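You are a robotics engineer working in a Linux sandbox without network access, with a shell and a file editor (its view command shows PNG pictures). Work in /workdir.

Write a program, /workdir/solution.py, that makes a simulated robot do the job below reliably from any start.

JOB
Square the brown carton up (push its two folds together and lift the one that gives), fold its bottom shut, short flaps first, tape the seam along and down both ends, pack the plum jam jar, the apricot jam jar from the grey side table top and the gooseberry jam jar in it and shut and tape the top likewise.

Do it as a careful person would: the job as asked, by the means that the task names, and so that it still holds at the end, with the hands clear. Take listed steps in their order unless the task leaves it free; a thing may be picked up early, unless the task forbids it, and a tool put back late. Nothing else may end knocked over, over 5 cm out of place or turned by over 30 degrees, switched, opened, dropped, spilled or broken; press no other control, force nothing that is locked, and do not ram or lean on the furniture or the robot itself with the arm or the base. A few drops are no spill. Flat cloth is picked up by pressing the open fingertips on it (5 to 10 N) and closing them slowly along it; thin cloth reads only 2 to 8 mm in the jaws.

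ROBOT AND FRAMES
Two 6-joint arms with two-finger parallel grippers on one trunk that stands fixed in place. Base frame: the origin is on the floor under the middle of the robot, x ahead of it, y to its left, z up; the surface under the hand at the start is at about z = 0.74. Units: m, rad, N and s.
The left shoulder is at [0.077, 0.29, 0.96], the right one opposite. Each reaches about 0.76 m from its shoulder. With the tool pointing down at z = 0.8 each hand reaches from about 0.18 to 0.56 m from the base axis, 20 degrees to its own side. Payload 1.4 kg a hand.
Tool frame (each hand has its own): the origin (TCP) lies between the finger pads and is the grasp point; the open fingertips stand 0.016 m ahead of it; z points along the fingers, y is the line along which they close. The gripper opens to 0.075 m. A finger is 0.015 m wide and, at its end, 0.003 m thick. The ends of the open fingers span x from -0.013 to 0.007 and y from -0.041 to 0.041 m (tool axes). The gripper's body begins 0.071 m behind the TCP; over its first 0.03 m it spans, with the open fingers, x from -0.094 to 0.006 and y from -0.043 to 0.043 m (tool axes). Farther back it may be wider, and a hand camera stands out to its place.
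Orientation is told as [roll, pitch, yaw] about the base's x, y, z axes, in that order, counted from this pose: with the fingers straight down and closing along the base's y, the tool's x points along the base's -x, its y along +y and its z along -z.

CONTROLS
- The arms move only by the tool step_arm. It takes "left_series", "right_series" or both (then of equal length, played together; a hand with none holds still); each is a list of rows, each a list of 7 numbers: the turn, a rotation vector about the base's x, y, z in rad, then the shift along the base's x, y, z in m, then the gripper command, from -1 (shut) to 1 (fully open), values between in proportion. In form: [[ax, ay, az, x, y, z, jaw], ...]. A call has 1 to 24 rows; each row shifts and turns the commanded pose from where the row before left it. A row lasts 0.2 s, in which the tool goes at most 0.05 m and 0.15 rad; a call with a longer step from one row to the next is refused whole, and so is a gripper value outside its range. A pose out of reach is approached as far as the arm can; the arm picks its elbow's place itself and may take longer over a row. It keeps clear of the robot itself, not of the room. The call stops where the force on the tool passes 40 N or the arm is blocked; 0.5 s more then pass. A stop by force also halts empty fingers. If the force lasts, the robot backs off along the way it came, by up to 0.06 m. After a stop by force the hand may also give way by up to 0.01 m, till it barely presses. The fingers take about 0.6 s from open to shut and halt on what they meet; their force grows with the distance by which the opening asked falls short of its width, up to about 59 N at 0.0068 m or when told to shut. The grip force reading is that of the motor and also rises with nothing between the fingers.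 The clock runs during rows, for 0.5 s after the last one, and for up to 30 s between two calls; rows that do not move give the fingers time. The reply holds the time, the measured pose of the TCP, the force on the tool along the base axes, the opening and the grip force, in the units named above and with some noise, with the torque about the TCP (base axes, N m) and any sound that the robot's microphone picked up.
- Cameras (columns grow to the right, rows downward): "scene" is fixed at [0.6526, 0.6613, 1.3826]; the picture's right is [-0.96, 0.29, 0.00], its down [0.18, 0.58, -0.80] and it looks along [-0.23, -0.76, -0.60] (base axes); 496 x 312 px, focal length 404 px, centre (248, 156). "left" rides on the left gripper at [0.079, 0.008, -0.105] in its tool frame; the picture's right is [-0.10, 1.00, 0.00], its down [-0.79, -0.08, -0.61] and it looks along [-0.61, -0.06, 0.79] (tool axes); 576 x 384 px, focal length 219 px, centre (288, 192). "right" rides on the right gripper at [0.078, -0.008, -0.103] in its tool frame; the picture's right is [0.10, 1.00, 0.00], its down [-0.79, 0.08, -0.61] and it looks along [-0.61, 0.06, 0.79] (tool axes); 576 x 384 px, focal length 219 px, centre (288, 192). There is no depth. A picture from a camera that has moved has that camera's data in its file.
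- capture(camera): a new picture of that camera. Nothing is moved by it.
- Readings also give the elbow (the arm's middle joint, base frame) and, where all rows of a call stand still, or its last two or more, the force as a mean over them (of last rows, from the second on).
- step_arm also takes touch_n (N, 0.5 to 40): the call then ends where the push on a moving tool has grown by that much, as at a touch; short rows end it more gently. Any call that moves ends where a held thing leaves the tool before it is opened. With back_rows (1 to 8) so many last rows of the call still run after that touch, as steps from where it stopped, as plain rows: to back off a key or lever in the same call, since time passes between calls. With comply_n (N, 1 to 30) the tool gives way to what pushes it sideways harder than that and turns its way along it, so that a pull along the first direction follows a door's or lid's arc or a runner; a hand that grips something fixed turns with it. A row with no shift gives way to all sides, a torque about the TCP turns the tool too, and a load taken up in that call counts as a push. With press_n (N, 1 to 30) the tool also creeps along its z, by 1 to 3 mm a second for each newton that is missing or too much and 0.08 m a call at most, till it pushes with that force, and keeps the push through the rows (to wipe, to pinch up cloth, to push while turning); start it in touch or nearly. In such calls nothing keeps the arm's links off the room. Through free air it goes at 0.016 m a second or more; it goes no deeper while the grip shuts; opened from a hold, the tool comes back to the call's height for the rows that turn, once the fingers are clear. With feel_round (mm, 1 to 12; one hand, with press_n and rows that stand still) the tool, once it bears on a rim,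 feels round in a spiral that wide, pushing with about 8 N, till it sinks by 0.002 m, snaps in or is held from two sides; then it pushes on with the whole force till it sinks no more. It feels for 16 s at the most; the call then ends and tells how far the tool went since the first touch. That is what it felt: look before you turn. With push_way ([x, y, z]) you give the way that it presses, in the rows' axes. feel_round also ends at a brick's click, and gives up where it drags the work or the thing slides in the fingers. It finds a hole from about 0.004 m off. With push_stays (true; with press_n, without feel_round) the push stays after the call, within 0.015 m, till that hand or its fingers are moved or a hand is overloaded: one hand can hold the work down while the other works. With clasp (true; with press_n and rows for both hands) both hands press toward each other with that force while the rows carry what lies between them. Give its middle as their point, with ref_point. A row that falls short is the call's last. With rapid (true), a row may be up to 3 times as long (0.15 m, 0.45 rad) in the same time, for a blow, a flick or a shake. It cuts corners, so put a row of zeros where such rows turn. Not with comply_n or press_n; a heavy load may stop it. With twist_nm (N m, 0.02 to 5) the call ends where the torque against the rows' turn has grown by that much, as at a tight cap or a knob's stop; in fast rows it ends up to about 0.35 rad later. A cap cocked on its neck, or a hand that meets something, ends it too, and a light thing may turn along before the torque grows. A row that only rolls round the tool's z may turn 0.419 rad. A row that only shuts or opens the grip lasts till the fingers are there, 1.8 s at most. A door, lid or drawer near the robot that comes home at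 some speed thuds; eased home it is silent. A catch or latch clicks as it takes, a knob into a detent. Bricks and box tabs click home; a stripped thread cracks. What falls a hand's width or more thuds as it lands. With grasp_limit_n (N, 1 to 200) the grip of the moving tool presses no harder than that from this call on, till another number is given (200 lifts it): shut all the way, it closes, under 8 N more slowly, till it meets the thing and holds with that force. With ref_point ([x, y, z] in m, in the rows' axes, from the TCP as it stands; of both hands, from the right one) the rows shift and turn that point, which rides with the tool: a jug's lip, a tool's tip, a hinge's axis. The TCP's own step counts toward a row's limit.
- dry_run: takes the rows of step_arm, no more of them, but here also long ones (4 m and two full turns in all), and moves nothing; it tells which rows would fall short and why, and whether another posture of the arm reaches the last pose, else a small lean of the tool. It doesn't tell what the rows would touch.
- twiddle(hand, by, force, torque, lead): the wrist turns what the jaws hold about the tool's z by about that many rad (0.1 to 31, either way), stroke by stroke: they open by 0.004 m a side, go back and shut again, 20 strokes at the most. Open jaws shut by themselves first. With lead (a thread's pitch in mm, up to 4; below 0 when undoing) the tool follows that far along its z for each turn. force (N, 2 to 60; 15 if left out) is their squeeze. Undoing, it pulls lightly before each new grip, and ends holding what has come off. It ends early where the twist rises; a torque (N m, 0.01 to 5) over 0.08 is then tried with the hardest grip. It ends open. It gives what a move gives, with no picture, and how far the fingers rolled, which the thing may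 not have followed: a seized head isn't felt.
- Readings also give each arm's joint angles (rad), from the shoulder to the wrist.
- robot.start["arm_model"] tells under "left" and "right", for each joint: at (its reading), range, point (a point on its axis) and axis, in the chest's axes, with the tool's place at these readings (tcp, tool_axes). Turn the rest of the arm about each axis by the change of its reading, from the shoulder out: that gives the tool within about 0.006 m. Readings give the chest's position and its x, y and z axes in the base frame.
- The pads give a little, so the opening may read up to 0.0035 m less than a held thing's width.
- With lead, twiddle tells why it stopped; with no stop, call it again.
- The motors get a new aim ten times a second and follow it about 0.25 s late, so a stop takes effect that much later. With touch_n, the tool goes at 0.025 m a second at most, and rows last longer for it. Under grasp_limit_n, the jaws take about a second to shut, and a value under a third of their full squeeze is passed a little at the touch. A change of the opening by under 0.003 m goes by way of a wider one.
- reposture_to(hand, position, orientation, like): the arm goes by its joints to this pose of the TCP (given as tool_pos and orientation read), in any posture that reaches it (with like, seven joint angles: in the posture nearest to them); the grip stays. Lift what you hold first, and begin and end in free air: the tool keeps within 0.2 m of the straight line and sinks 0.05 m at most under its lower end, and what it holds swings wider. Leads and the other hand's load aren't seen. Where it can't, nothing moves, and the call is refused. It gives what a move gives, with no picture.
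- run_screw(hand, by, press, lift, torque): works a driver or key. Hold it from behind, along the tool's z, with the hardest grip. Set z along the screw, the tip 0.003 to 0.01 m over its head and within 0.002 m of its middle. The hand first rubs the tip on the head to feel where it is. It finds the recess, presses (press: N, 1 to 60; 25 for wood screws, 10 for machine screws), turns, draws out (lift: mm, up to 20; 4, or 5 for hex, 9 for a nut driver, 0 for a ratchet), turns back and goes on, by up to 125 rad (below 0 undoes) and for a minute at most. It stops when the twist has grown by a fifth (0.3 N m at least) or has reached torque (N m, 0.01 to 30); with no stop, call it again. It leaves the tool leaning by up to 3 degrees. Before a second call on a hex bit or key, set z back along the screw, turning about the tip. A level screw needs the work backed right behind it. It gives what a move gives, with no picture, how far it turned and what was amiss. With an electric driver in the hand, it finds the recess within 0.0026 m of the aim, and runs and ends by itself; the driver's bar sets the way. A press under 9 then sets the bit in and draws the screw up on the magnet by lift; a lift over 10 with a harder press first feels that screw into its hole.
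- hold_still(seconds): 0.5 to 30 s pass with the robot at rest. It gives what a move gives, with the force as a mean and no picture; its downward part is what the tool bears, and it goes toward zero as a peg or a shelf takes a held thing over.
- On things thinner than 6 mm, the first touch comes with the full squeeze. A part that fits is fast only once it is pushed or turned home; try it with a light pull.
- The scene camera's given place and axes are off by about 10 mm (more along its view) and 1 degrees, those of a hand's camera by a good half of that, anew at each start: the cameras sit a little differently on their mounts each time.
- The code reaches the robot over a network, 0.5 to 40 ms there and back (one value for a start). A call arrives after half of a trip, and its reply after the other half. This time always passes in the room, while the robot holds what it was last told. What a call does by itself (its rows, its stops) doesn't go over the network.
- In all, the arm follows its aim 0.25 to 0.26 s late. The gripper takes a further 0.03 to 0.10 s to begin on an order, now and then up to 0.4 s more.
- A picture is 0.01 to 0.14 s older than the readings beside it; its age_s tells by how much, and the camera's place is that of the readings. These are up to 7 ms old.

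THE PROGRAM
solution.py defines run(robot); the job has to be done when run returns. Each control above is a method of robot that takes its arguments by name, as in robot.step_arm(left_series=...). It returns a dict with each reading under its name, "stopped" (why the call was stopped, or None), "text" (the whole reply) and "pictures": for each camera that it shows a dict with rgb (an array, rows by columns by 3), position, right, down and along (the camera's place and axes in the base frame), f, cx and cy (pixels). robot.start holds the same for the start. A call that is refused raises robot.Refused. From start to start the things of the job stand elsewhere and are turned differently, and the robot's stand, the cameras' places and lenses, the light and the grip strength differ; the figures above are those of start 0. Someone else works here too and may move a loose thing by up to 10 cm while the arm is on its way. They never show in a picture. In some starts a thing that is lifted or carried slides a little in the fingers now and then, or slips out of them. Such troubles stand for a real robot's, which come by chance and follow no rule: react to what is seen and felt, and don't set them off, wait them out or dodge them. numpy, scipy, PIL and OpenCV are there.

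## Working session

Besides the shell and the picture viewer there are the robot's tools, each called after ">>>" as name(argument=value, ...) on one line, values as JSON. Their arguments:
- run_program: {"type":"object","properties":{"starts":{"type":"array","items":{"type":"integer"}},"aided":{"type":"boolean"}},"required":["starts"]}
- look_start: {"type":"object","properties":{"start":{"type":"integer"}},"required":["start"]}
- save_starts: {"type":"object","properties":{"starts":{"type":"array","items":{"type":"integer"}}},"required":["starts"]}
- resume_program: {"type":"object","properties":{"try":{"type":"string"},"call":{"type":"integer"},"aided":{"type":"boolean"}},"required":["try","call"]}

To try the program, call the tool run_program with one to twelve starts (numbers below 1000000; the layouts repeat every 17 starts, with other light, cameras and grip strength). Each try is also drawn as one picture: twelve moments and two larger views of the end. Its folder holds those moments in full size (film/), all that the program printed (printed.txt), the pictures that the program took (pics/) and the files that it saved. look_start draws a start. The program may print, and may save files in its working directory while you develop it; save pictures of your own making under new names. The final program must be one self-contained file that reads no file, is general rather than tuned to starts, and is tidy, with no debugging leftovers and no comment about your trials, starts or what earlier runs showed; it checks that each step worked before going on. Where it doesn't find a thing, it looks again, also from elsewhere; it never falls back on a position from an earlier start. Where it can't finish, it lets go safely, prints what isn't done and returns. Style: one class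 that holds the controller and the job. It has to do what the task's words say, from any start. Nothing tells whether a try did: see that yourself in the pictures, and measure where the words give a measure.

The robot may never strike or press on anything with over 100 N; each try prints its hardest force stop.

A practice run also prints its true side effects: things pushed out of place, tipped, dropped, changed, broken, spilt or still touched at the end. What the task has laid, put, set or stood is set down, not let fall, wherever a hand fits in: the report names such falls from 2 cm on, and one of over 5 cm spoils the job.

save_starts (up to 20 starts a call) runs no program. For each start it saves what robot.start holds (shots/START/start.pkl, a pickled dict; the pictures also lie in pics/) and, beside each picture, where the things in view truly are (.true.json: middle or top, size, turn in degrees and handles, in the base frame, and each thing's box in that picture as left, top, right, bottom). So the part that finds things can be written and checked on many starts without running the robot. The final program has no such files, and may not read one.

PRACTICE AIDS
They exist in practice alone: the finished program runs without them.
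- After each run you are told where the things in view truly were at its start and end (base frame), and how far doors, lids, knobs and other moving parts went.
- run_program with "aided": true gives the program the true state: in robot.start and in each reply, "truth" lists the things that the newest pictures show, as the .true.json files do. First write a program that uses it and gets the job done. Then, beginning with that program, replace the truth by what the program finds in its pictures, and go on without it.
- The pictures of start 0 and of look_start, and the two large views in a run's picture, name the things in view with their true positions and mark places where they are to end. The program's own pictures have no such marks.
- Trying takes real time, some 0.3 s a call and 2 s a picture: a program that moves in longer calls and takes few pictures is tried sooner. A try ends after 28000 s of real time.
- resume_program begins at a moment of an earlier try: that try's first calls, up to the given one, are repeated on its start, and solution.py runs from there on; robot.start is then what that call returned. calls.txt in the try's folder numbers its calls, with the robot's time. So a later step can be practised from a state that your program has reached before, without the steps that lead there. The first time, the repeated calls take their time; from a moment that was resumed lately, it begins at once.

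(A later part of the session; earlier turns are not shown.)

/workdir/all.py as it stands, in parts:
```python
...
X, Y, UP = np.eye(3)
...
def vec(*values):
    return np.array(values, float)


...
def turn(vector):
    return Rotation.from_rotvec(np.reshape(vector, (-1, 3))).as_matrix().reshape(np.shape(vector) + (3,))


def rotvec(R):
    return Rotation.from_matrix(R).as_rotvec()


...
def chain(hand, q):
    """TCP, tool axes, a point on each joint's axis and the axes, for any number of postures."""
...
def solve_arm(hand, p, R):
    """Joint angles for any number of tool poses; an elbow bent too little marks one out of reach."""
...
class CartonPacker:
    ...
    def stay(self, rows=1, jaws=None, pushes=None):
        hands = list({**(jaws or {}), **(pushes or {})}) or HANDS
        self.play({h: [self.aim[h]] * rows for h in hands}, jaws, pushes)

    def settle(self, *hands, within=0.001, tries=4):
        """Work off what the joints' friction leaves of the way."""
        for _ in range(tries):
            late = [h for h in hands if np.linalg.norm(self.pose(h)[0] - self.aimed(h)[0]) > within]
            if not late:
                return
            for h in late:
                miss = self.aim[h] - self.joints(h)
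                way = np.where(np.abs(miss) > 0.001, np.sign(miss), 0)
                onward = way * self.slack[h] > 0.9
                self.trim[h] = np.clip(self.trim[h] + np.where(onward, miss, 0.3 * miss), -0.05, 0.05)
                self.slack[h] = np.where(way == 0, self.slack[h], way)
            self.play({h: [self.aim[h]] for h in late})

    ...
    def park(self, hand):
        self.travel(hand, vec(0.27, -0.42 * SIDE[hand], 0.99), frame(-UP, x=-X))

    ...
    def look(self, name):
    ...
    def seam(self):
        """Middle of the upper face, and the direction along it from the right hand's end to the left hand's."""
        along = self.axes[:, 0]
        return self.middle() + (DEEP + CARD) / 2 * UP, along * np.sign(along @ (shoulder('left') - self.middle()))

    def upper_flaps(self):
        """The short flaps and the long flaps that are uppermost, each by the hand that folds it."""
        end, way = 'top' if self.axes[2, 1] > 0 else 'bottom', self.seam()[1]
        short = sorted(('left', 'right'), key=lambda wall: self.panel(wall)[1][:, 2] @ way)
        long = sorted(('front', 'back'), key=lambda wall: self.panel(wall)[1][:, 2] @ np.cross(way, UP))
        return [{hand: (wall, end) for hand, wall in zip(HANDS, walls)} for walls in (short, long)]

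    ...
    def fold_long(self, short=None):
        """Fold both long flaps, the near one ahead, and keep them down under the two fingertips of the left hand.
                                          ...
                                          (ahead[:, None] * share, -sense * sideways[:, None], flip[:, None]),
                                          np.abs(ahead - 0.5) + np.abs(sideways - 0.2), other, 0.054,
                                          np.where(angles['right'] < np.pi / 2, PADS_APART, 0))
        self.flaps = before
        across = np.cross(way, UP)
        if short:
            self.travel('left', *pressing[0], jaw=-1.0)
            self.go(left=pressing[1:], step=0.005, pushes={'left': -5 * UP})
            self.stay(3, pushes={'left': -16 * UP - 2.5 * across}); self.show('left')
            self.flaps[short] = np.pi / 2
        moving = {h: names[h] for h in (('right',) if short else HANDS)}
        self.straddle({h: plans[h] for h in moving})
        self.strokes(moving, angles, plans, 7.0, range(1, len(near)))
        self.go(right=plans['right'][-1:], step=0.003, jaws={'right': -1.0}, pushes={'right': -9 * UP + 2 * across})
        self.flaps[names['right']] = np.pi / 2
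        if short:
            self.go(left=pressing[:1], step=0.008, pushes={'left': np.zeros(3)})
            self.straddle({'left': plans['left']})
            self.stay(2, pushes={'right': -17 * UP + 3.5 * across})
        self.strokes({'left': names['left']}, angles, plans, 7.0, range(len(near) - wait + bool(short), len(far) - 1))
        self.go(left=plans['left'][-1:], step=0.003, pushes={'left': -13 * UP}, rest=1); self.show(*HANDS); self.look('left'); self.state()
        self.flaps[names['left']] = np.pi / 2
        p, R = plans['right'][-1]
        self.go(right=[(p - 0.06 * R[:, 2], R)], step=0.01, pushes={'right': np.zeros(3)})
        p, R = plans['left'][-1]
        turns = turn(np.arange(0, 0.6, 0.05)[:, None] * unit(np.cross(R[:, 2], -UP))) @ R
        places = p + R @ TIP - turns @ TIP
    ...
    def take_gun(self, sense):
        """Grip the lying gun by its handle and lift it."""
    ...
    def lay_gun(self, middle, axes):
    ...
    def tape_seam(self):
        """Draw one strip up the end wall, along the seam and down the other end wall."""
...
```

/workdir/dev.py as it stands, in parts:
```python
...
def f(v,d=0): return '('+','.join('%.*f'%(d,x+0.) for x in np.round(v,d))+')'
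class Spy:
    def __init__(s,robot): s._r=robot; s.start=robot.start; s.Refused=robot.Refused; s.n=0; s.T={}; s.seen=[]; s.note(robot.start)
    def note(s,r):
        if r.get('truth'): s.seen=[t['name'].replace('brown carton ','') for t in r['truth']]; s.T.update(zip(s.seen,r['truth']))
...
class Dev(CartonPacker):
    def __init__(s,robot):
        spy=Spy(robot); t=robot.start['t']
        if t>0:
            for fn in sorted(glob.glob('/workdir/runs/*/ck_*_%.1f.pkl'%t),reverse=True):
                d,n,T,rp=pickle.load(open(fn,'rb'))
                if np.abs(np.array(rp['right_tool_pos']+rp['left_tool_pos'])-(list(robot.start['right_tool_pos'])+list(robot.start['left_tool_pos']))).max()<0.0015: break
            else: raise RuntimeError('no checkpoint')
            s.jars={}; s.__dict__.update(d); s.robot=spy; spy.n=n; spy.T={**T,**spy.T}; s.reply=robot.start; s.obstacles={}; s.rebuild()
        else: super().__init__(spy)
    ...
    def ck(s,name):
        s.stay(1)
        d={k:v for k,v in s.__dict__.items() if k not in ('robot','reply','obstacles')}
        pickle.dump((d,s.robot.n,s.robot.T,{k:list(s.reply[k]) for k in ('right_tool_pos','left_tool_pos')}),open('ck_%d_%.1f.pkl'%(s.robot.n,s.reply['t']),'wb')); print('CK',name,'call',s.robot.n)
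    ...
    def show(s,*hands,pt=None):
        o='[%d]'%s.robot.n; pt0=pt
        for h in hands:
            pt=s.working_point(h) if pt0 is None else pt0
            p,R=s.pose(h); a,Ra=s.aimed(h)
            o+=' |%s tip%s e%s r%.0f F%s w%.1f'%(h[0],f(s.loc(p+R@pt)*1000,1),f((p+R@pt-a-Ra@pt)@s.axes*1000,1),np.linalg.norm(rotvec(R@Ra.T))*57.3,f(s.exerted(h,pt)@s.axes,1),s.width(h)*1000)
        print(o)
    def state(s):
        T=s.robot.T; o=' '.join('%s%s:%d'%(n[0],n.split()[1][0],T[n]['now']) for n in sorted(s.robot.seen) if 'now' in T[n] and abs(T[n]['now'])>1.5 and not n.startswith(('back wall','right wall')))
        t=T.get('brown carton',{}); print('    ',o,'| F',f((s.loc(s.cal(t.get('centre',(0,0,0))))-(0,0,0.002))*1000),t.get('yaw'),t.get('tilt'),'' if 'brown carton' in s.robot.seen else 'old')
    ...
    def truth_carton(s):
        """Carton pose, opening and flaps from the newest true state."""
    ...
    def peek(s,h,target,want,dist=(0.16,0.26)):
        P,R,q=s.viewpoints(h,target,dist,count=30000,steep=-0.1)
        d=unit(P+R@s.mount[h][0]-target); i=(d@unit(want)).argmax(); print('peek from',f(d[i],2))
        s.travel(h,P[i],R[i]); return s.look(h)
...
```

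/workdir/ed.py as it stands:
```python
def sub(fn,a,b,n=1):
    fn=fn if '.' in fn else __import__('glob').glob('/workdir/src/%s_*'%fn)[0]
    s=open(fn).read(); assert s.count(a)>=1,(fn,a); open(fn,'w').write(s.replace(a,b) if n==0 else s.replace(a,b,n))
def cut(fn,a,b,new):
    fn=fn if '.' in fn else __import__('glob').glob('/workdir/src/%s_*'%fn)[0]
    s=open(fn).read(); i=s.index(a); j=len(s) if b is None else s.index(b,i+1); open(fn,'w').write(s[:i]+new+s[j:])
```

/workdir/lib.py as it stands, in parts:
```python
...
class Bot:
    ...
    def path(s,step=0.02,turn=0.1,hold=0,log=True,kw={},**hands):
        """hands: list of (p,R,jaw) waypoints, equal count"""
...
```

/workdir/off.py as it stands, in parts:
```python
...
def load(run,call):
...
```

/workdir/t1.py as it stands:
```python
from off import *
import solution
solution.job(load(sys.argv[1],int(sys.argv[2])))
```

View /workdir/runs/062_start2/film.png

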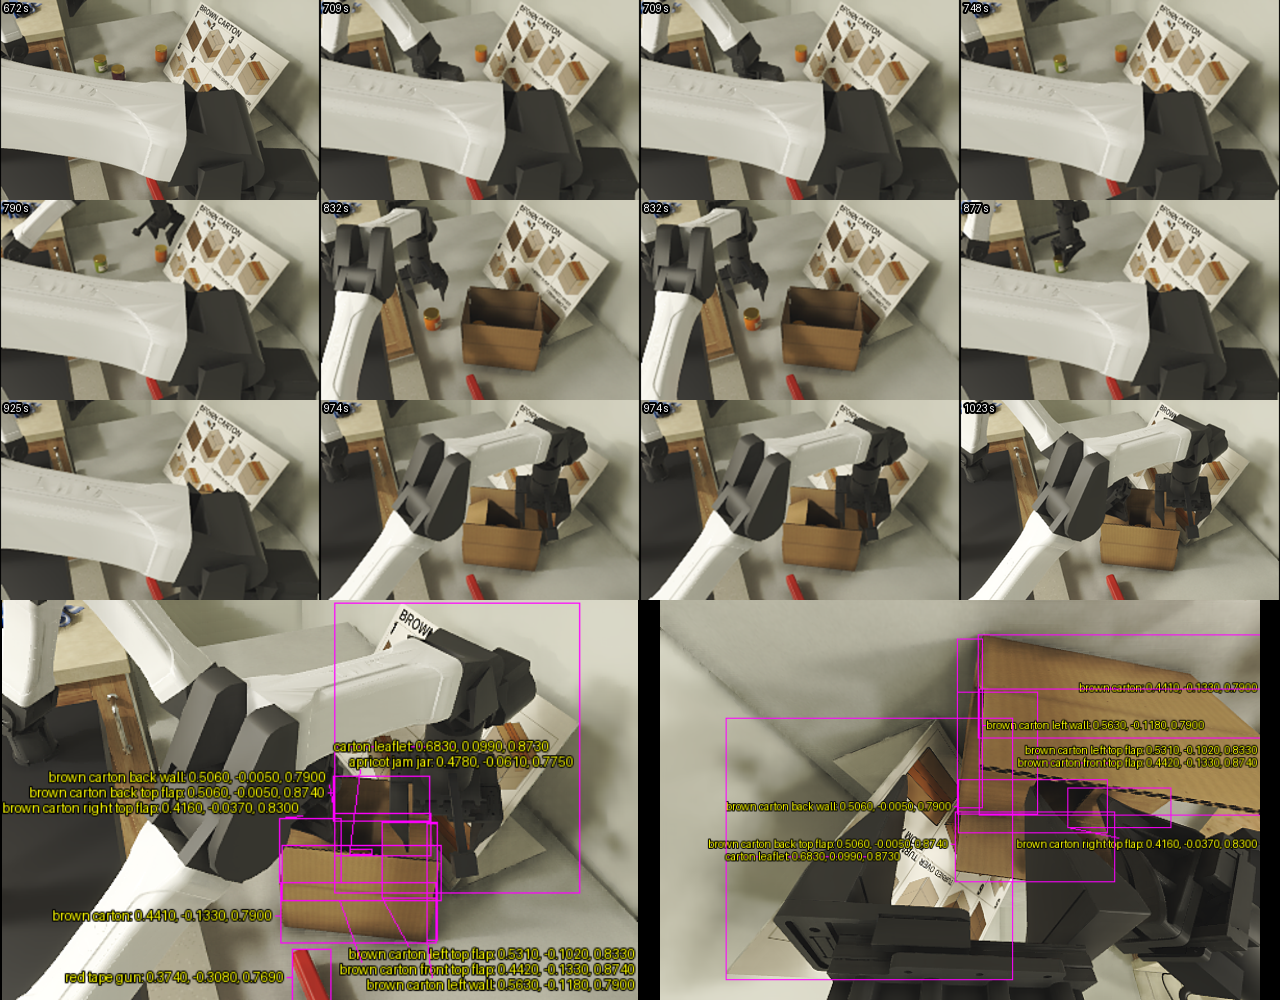

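```bash
cd /workdir; python3 - <<'E'
from ed import *
sub('c',"    def settle(self",'''    def bear(self, hand, push):
        """Change a hand's push by small steps, since a big one reads as a blocked arm."""
        start = self.push[hand]
        count = int(np.linalg.norm(push - start) / 4) + 1
        for k in range(count):
            self.stay(2, pushes={hand: start + (push - start) * (k + 1) / count}); self.show(hand)

    def settle(self''')
sub('e',"self.stay(3, pushes={'left': -16 * UP - 2.5 * across}); self.show('left')","self.show('left'); self.bear('left', -15 * UP - 2.5 * across); self.look('left'); self.state()")
sub('e',"self.stay(2, pushes={'right': -17 * UP + 3.5 * across})","self.bear('right', -17 * UP + 3.5 * across)")
E
cat > solution.py <<'E'
import sys; sys.path.insert(0,'/workdir')
from dev import *
def job(s):
    short,long=s.upper_flaps(); s.park('right'); s.look('right'); s.truth_carton()
    s.fold_long(short['left']); s.ck('long')
    s.take_gun(1); s.look('left'); s.truth_carton(); s.ck('ready')
    s.tape_seam(); s.look('left'); s.truth_carton(); s.ck('taped')
    s.lay_gun(vec(0.36,-0.315,0.769),turn(-np.pi/2*UP)); s.park('right'); top,way=s.seam(); ac=np.cross(way,UP)
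    s.peek('left',top+0.07*way,way*0.7+0.7*UP,(0.15,0.22)); s.park('left')
    s.peek('right',top-0.09*way,-way*0.7+0.5*UP-0.4*ac,(0.15,0.22)); s.look('scene'); s.truth_carton(); s.ck('seen')
def run(robot): job(Dev(robot))
E
time python3 t1.py 062 564 2>&1 | grep -v "^ *[~^]*$"
```

```text
stroke left ('back', 'top') (0.0,-0.8,-1.0)
stroke right ('front', 'top') (0.5,-0.2,1.0)
steep 0.4485807388098922
steady (0.300,1.100,-1.571,0.075,0.083)
real	0m3.532s
user	0m3.393s
sys	0m0.184s
```

>>> resume_program(try="062_start2", call=564, aided=true)

```text
start 2: the program crashed; ended at 1012 s after 0 calls; force stops 0; side effects: none; picture: runs/063_start2/film.png
truly, at the start (base frame, m): plum jam jar middle [0.383, 0.275, 0.771], turned 109.0 degrees; brown carton inside top [0.395, 0.121, 0.813], turned -103.0 degrees; apricot jam jar middle [0.593, 0.385, 0.771], turned 123.0 degrees; gooseberry jam jar middle [0.34, 0.402, 0.771], turned 23.0 degrees; brown carton back bottom flap middle [0.323, -0.006, 0.751], turned to 0.0 degrees (shut 90.0, open 0.0); brown carton right bottom flap middle [0.32, -0.036, 0.744], turned to -0.0 degrees (shut 90.0, open 0.0); brown carton back wall middle [0.404, -0.025, 0.751], turned to 178.0 degrees (shut 90.0, open 0.0); brown carton right wall middle [0.398, -0.055, 0.744], turned to 2.0 degrees (shut 90.0, open 0.0); brown carton front bottom flap middle [0.355, 0.13, 0.742], turned to 0.0 degrees (shut 90.0, open 0.0); brown carton left bottom flap middle [0.365, 0.158, 0.748], turned to 0.0 degrees (shut 90.0, open 0.0); brown carton back top flap middle [0.486, -0.044, 0.751], turned to 0.0 degrees (shut 90.0, open 0.0); brown carton right top flap middle [0.475, -0.073, 0.744], turned to -0.0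 degrees (shut 90.0, open 0.0); brown carton left wall middle [0.443, 0.14, 0.748], turned to 2.0 degrees (shut 90.0, open 0.0); brown carton front top flap middle [0.518, 0.092, 0.742], turned to 0.0 degrees (shut 90.0, open 0.0); brown carton left top flap middle [0.521, 0.122, 0.748], turned to 0.0 degrees (shut 90.0, open 0.0); red tape gun middle [0.439, -0.239, 0.769], turned 8.0 degrees
truly, at the end (base frame, m): brown carton middle [0.44, -0.133, 0.79], turned 152.0 degrees; plum jam jar middle [0.42, -0.028, 0.778], turned -72.0 degrees; apricot jam jar middle [0.479, -0.062, 0.775], turned -63.0 degrees; gooseberry jam jar middle [0.341, 0.404, 0.771], turned 26.0 degrees; brown carton left top flap middle [0.53, -0.102, 0.834], turned to 90.4 degrees (shut 90.0, open 0.0); brown carton front top flap middle [0.441, -0.133, 0.874], turned to 1.3 degrees (shut 90.0, open 0.0); brown carton left wall middle [0.562, -0.118, 0.79], turned to 88.1 degrees (shut 90.0, open 0.0); brown carton back top flap middle [0.505, -0.005, 0.874], turned to 0.5 degrees (shut 90.0, open 0.0); brown carton right top flap middle [0.41, -0.034, 0.853], turned to 57.6 degrees (shut 90.0, open 0.0); brown carton back wall middle [0.505, -0.005, 0.79], turned to 91.9 degrees (shut 90.0, open 0.0); brown carton right wall middle [0.383, -0.021, 0.79], turned to 88.1 degrees (shut 90.0, open 0.0); red tape gun middle [0.374, -0.308, 0.769], turned -89.0 degrees; carton leaflet middle [0.683, 0.099, 0.873], turned -85.0 degrees; dish cloth middle [0.07, 0.719, 0.915], its own corners [[0.038, 0.695, 0.901], [0.091, 0.643, 0.903], [0.173, 0.76, 0.901], [-0.041, 0.786, 0.901]], 39% lying open
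truly, parts that move: brown carton back bottom flap turns from 90 (shut) to 0 (open) degrees: 0 at the start, 0 to 0 on the way, 0 at the end; brown carton right bottom flap turns from 90 (shut) to 0 (open) degrees: -0 at the start, -0 to -0 on the way, -0 at the end; brown carton back wall turns from 90 (shut) to 0 (open) degrees: 178 at the start, 91.9 to 178 on the way, 91.9 at the end; brown carton right wall turns from 90 (shut) to 0 (open) degrees: 2 at the start, 2 to 88.1 on the way, 88.1 at the end; brown carton front bottom flap turns from 90 (shut) to 0 (open) degrees: 0 at the start, 0 to 0 on the way, 0 at the end; brown carton left bottom flap turns from 90 (shut) to 0 (open) degrees: 0 at the start, 0 to 0 on the way, 0 at the end; brown carton back top flap turns from 90 (shut) to 0 (open) degrees: 0 at the start, 0 to 1.5 on the way, 0.5 at the end; brown carton right top flap turns from 90 (shut) to 0 (open) degrees: -0 at the start, -0.1 to 110.4 on the way, 57.6 at the end
Traceback (most recent call last):
  File "solution.py", line 11, in run
    def run(robot): job(Dev(robot))
                        ~~~^^^^^^^
  File "/workdir/dev.py", line 26, in __init__
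    else: raise RuntimeError('no checkpoint')
          ^^^^^^^^^^^^^^^^^^^^^^^^^^^^^^^^^^^
RuntimeError: no checkpoint
```

```bash
cd /workdir; ls runs/062_start2/*.pkl; python3 - <<'E'
from ed import *
sub('dev.py',"def __init__(s,robot):\n        spy=Spy(robot); t=robot.start['t']","def __init__(s,robot,run=None,call=None):\n        spy=Spy(robot); t=robot.start['t']")
sub('dev.py',"glob.glob('/workdir/runs/*/ck_*_%.1f.pkl'%t)","glob.glob('/workdir/runs/*/ck_*_%.1f.pkl'%t if run is None else '/workdir/runs/%s*/ck_%d_*.pkl'%(run,call))")
sub('dev.py',".max()<0.0015: break",".max()<(0.0015 if run is None else 0.02): break")
E
sed -i "s/job(Dev(robot))/job(Dev(robot,'062',564))/" solution.py
```

```text
runs/062_start2/ck_513_925.7.pkl
runs/062_start2/ck_547_970.7.pkl
runs/062_start2/ck_564_1012.0.pkl
```

>>> resume_program(try="062_start2", call=564, aided=true)

```text
start 2: the program crashed; ended at 1030 s after 8 calls; force stops 0; side effects: jam carton right top is still touched; picture: runs/064_start2/film.png
truly, at the start (base frame, m): plum jam jar middle [0.383, 0.275, 0.771], turned 109.0 degrees; brown carton inside top [0.395, 0.121, 0.813], turned -103.0 degrees; apricot jam jar middle [0.593, 0.385, 0.771], turned 123.0 degrees; gooseberry jam jar middle [0.34, 0.402, 0.771], turned 23.0 degrees; brown carton back bottom flap middle [0.323, -0.006, 0.751], turned to 0.0 degrees (shut 90.0, open 0.0); brown carton right bottom flap middle [0.32, -0.036, 0.744], turned to -0.0 degrees (shut 90.0, open 0.0); brown carton back wall middle [0.404, -0.025, 0.751], turned to 178.0 degrees (shut 90.0, open 0.0); brown carton right wall middle [0.398, -0.055, 0.744], turned to 2.0 degrees (shut 90.0, open 0.0); brown carton front bottom flap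 middle [0.355, 0.13, 0.742], turned to 0.0 degrees (shut 90.0, open 0.0); brown carton left bottom flap middle [0.365, 0.158, 0.748], turned to 0.0 degrees (shut 90.0, open 0.0); brown carton back top flap middle [0.486, -0.044, 0.751], turned to 0.0 degrees (shut 90.0, open 0.0); brown carton right top flap middle [0.475, -0.073, 0.744], turned to -0.0 degrees (shut 90.0, open 0.0); brown carton left wall middle [0.443, 0.14, 0.748], turned to 2.0 degrees (shut 90.0, open 0.0); brown carton front top flap middle [0.518, 0.092, 0.742], turned to 0.0 degrees (shut 90.0, open 0.0); brown carton left top flap middle [0.521, 0.122, 0.748], turned to 0.0 degrees (shut 90.0, open 0.0); red tape gun middle [0.439, -0.239, 0.769], turned 8.0 degrees
truly, at the end (base frame, m): brown carton middle [0.44, -0.133, 0.79], turned 152.0 degrees; gooseberry jam jar middle [0.341, 0.404, 0.771], turned 26.0 degrees; brown carton right top flap middle [0.415, -0.037, 0.829], turned to 97.6 degrees (shut 90.0, open 0.0); brown carton right wall middle [0.383, -0.021, 0.79], turned to 88.1 degrees (shut 90.0, open 0.0); brown carton back top flap middle [0.505, -0.005, 0.874], turned to 0.5 degrees (shut 90.0, open 0.0); brown carton back wall middle [0.505, -0.005, 0.79], turned to 91.9 degrees (shut 90.0, open 0.0); brown carton front top flap middle [0.441, -0.133, 0.874], turned to 1.3 degrees (shut 90.0, open 0.0); brown carton left top flap middle [0.53, -0.102, 0.834], turned to 90.4 degrees (shut 90.0, open 0.0); red tape gun middle [0.374, -0.308, 0.769], turned -89.0 degrees; carton leaflet middle [0.683, 0.099, 0.873], turned -85.0 degrees
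truly, parts that move: brown carton back bottom flap turns from 90 (shut) to 0 (open) degrees: 0 at the start, 0 to 0 on the way, 0 at the end; brown carton right bottom flap turns from 90 (shut) to 0 (open) degrees: -0 at the start, -0 to -0 on the way, -0 at the end; brown carton back wall turns from 90 (shut) to 0 (open) degrees: 178 at the start, 91.9 to 178 on the way, 91.9 at the end; brown carton right wall turns from 90 (shut) to 0 (open) degrees: 2 at the start, 2 to 88.1 on the way, 88.1 at the end; brown carton front bottom flap turns from 90 (shut) to 0 (open) degrees: 0 at the start, 0 to 0 on the way, 0 at the end; brown carton left bottom flap turns from 90 (shut) to 0 (open) degrees: 0 at the start, 0 to 0 on the way, 0 at the end; brown carton back top flap turns from 90 (shut) to 0 (open) degrees: 0 at the start, 0 to 0.5 on the way, 0.5 at the end; brown carton right top flap turns from 90 (shut) to 0 (open) degrees: -0 at the start, -0 to 112 on the way, 97.6 at the end
     truth 4 res 0.9 moved (-1,0,0) (0.0,0.0,0.0) open 88.1 fb:90 rb:89 bb:90 rt:57 lb:90 lt:90
stroke left ('back', 'top') (0.0,-0.8,-1.0)
stroke right ('front', 'top') (0.5,-0.2,1.0)
[569] |l tip(-56.1,35.8,97.1) e(-0.2,-1.1,1.5) r1 F(-0.1,-4.5,0.1) w0.0
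[570] |l tip(-56.0,34.0,94.8) e(-0.1,-2.9,-0.7) r1 F(-0.3,-7.5,-0.5) w0.0
[571] |l tip(-57.8,32.5,93.7) e(-1.8,-4.4,-1.8) r1 F(-0.3,-10.6,-1.1) w0.0
   [572] STOP stopped in row 2 (left hand): the arm was blocked (hand on something outside); the commanded pose is now the measured one
      gaps left {'trunk': 45, 'plum': 25, 'apricot': 34, 'carton': -5} (0.75,0.52,1.96,-0.19,1.70,0.19)
Traceback (most recent call last):
  File "solution.py", line 11, in run
    def run(robot): job(Dev(robot,'062',564))
                    ~~~^^^^^^^^^^^^^^^^^^^^^^
  File "solution.py", line 5, in job
    s.fold_long(short['left']); s.ck('long')
    ~~~~~~~~~~~^^^^^^^^^^^^^^^
  File "/workdir/all.py", line 1063, in fold_long
    self.show('left'); self.bear('left', -15 * UP - 2.5 * across); self.look('left'); self.state()
                       ~~~~~~~~~^^^^^^^^^^^^^^^^^^^^^^^^^^^^^^^^^
  File "/workdir/all.py", line 496, in bear
    self.stay(2, pushes={hand: start + (push - start) * (k + 1) / count}); self.show(hand)
    ~~~~~~~~~^^^^^^^^^^^^^^^^^^^^^^^^^^^^^^^^^^^^^^^^^^^^^^^^^^^^^^^^^^^^
  File "/workdir/all.py", line 489, in stay
    self.play({h: [self.aim[h]] * rows for h in hands}, jaws, pushes)
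    ~~~~~~~~~^^^^^^^^^^^^^^^^^^^^^^^^^^^^^^^^^^^^^^^^^^^^^^^^^^^^^^^^
  File "/workdir/all.py", line 441, in play
    self.send(goals)
    ~~~~~~~~~^^^^^^^
  File "/workdir/dev.py", line 30, in send
    try: super().send(goals)
         ~~~~~~~~~~~~^^^^^^^
  File "/workdir/all.py", line 462, in send
    raise (Slipped if slipped else Unfinished)(f'a move was cut short: {why}')
dev.Unfinished: a move was cut short: stopped in row 2 (left hand): the arm was blocked (hand on something outside); the commanded pose is now the measured one
```

```bash
cd /workdir; cat > t2.py <<'E'
from off import *
import solution
for run,call,job in (('062',564,solution.job),('053',292,lambda s:s.tape_seam())):
    s=load(run,call); old=s.send; last={}
    def send(goals):
        old(goals)
        for h in goals:
            p,R=chain(h,s.aim[h])[:2]; d=np.linalg.norm(s.sent[h][0]-p); k=f(s.push[h])
            if d>0.03 and last.get(h)!=k: print(h,k,'lag %.3f %.2f'%(d,np.linalg.norm(rotvec(s.sent[h][1]@R.T))),f(solve_arm(h,*s.sent[h])-s.aim[h],2)); last[h]=k
    s.send=send; job(s)
E
python3 t2.py
```

```text
stroke left ('back', 'top') (0.0,-0.8,-1.0)
stroke right ('front', 'top') (0.5,-0.2,1.0)
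left (0,0,-5) lag 0.044 0.13 (0.00,0.04,0.03,0.07,-0.01,0.00)
left (0,-1,-8) lag 0.070 0.21 (0.00,0.06,0.04,0.12,-0.03,0.00)
left (-1,-1,-12) lag 0.095 0.30 (0.01,0.08,0.05,0.16,-0.05,0.00)
left (-1,-2,-15) lag 0.120 0.38 (0.01,0.09,0.07,0.21,-0.07,0.01)
right (1,2,-9) lag 0.034 0.10 (0.00,0.04,0.03,0.00,0.08,-0.02)
right (1,2,-12) lag 0.045 0.13 (0.00,0.05,0.04,0.00,0.10,-0.02)
right (2,3,-14) lag 0.056 0.16 (0.01,0.07,0.04,0.01,0.12,-0.02)
right (2,3,-17) lag 0.067 0.20 (0.01,0.08,0.05,0.01,0.15,-0.03)
left (-1,-2,-3) lag 0.031 0.09 (0.02,0.03,0.02,0.03,-0.04,0.01)
left (-1,-2,-4) lag 0.032 0.10 (0.01,0.03,0.02,0.04,-0.04,0.01)
left (-1,-1,-4) lag 0.034 0.10 (0.01,0.03,0.02,0.05,-0.03,0.01)
left (0,0,-4) lag 0.036 0.11 (0.01,0.03,0.02,0.05,-0.01,0.01)
left (0,0,-13) lag 0.105 0.33 (0.00,0.08,0.06,0.19,-0.02,0.00)
steep 0.4485807388098922
steady (0.300,1.100,-1.571,0.075,0.083)
right (0,0,0) lag 0.034 0.11 (0.00,-0.03,-0.01,-0.07,0.01,0.00)
right (-5,3,0) lag 0.038 0.20 (0.03,-0.02,0.01,0.04,-0.09,0.14)
left (2,-1,-19) lag 0.090 0.27 (-0.01,0.11,0.06,0.09,0.00,0.00)
right (-5,3,1) lag 0.040 0.19 (0.03,-0.03,-0.01,0.04,-0.09,0.14)
right (0,0,0) lag 0.031 0.10 (0.00,-0.03,-0.01,-0.07,0.00,0.01)
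left (0,0,-12) lag 0.066 0.21 (0.00,0.08,0.04,0.09,-0.01,0.00)
left (0,0,-11) lag 0.063 0.19 (0.00,0.06,0.03,-0.04,0.19,-0.04)
right (5,-3,-1) lag 0.046 0.22 (-0.03,-0.01,-0.01,-0.08,0.09,-0.15)
left (-3,2,-11) lag 0.069 0.21 (0.00,0.07,0.04,0.01,0.19,-0.04)
right (0,0,0) lag 0.041 0.15 (0.00,-0.03,-0.01,-0.10,0.00,-0.02)
left (0,0,-11) lag 0.063 0.19 (0.00,0.06,0.03,-0.03,0.19,-0.04)
steady (0.300,1.100,-1.571,0.075,0.083)
right (0,0,0) lag 0.033 0.11 (0.00,-0.03,-0.02,-0.06,0.01,0.00)
right (-5,3,0) lag 0.039 0.20 (0.03,-0.03,0.00,0.05,-0.09,0.14)
left (2,-1,-19) lag 0.089 0.28 (-0.01,0.12,0.07,0.09,0.00,0.00)
right (-5,3,1) lag 0.042 0.19 (0.03,-0.04,-0.01,0.05,-0.09,0.14)
right (0,0,0) lag 0.031 0.10 (0.00,-0.03,-0.02,-0.06,0.00,0.01)
left (0,0,-12) lag 0.064 0.21 (0.00,0.08,0.04,0.09,-0.01,0.00)
left (0,0,-11) lag 0.064 0.19 (0.00,0.06,0.03,-0.01,0.19,-0.04)
right (5,-3,0) lag 0.051 0.23 (-0.03,-0.01,-0.02,-0.09,0.09,-0.15)
left (-3,1,-11) lag 0.067 0.21 (0.01,0.07,0.04,0.03,0.18,-0.04)
right (5,-3,-1) lag 0.046 0.22 (-0.03,-0.01,-0.01,-0.08,0.09,-0.14)
right (0,0,0) lag 0.042 0.15 (0.00,-0.03,-0.02,-0.10,0.00,-0.02)
left (0,0,-11) lag 0.064 0.19 (0.00,0.06,0.03,-0.01,0.19,-0.04)
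```

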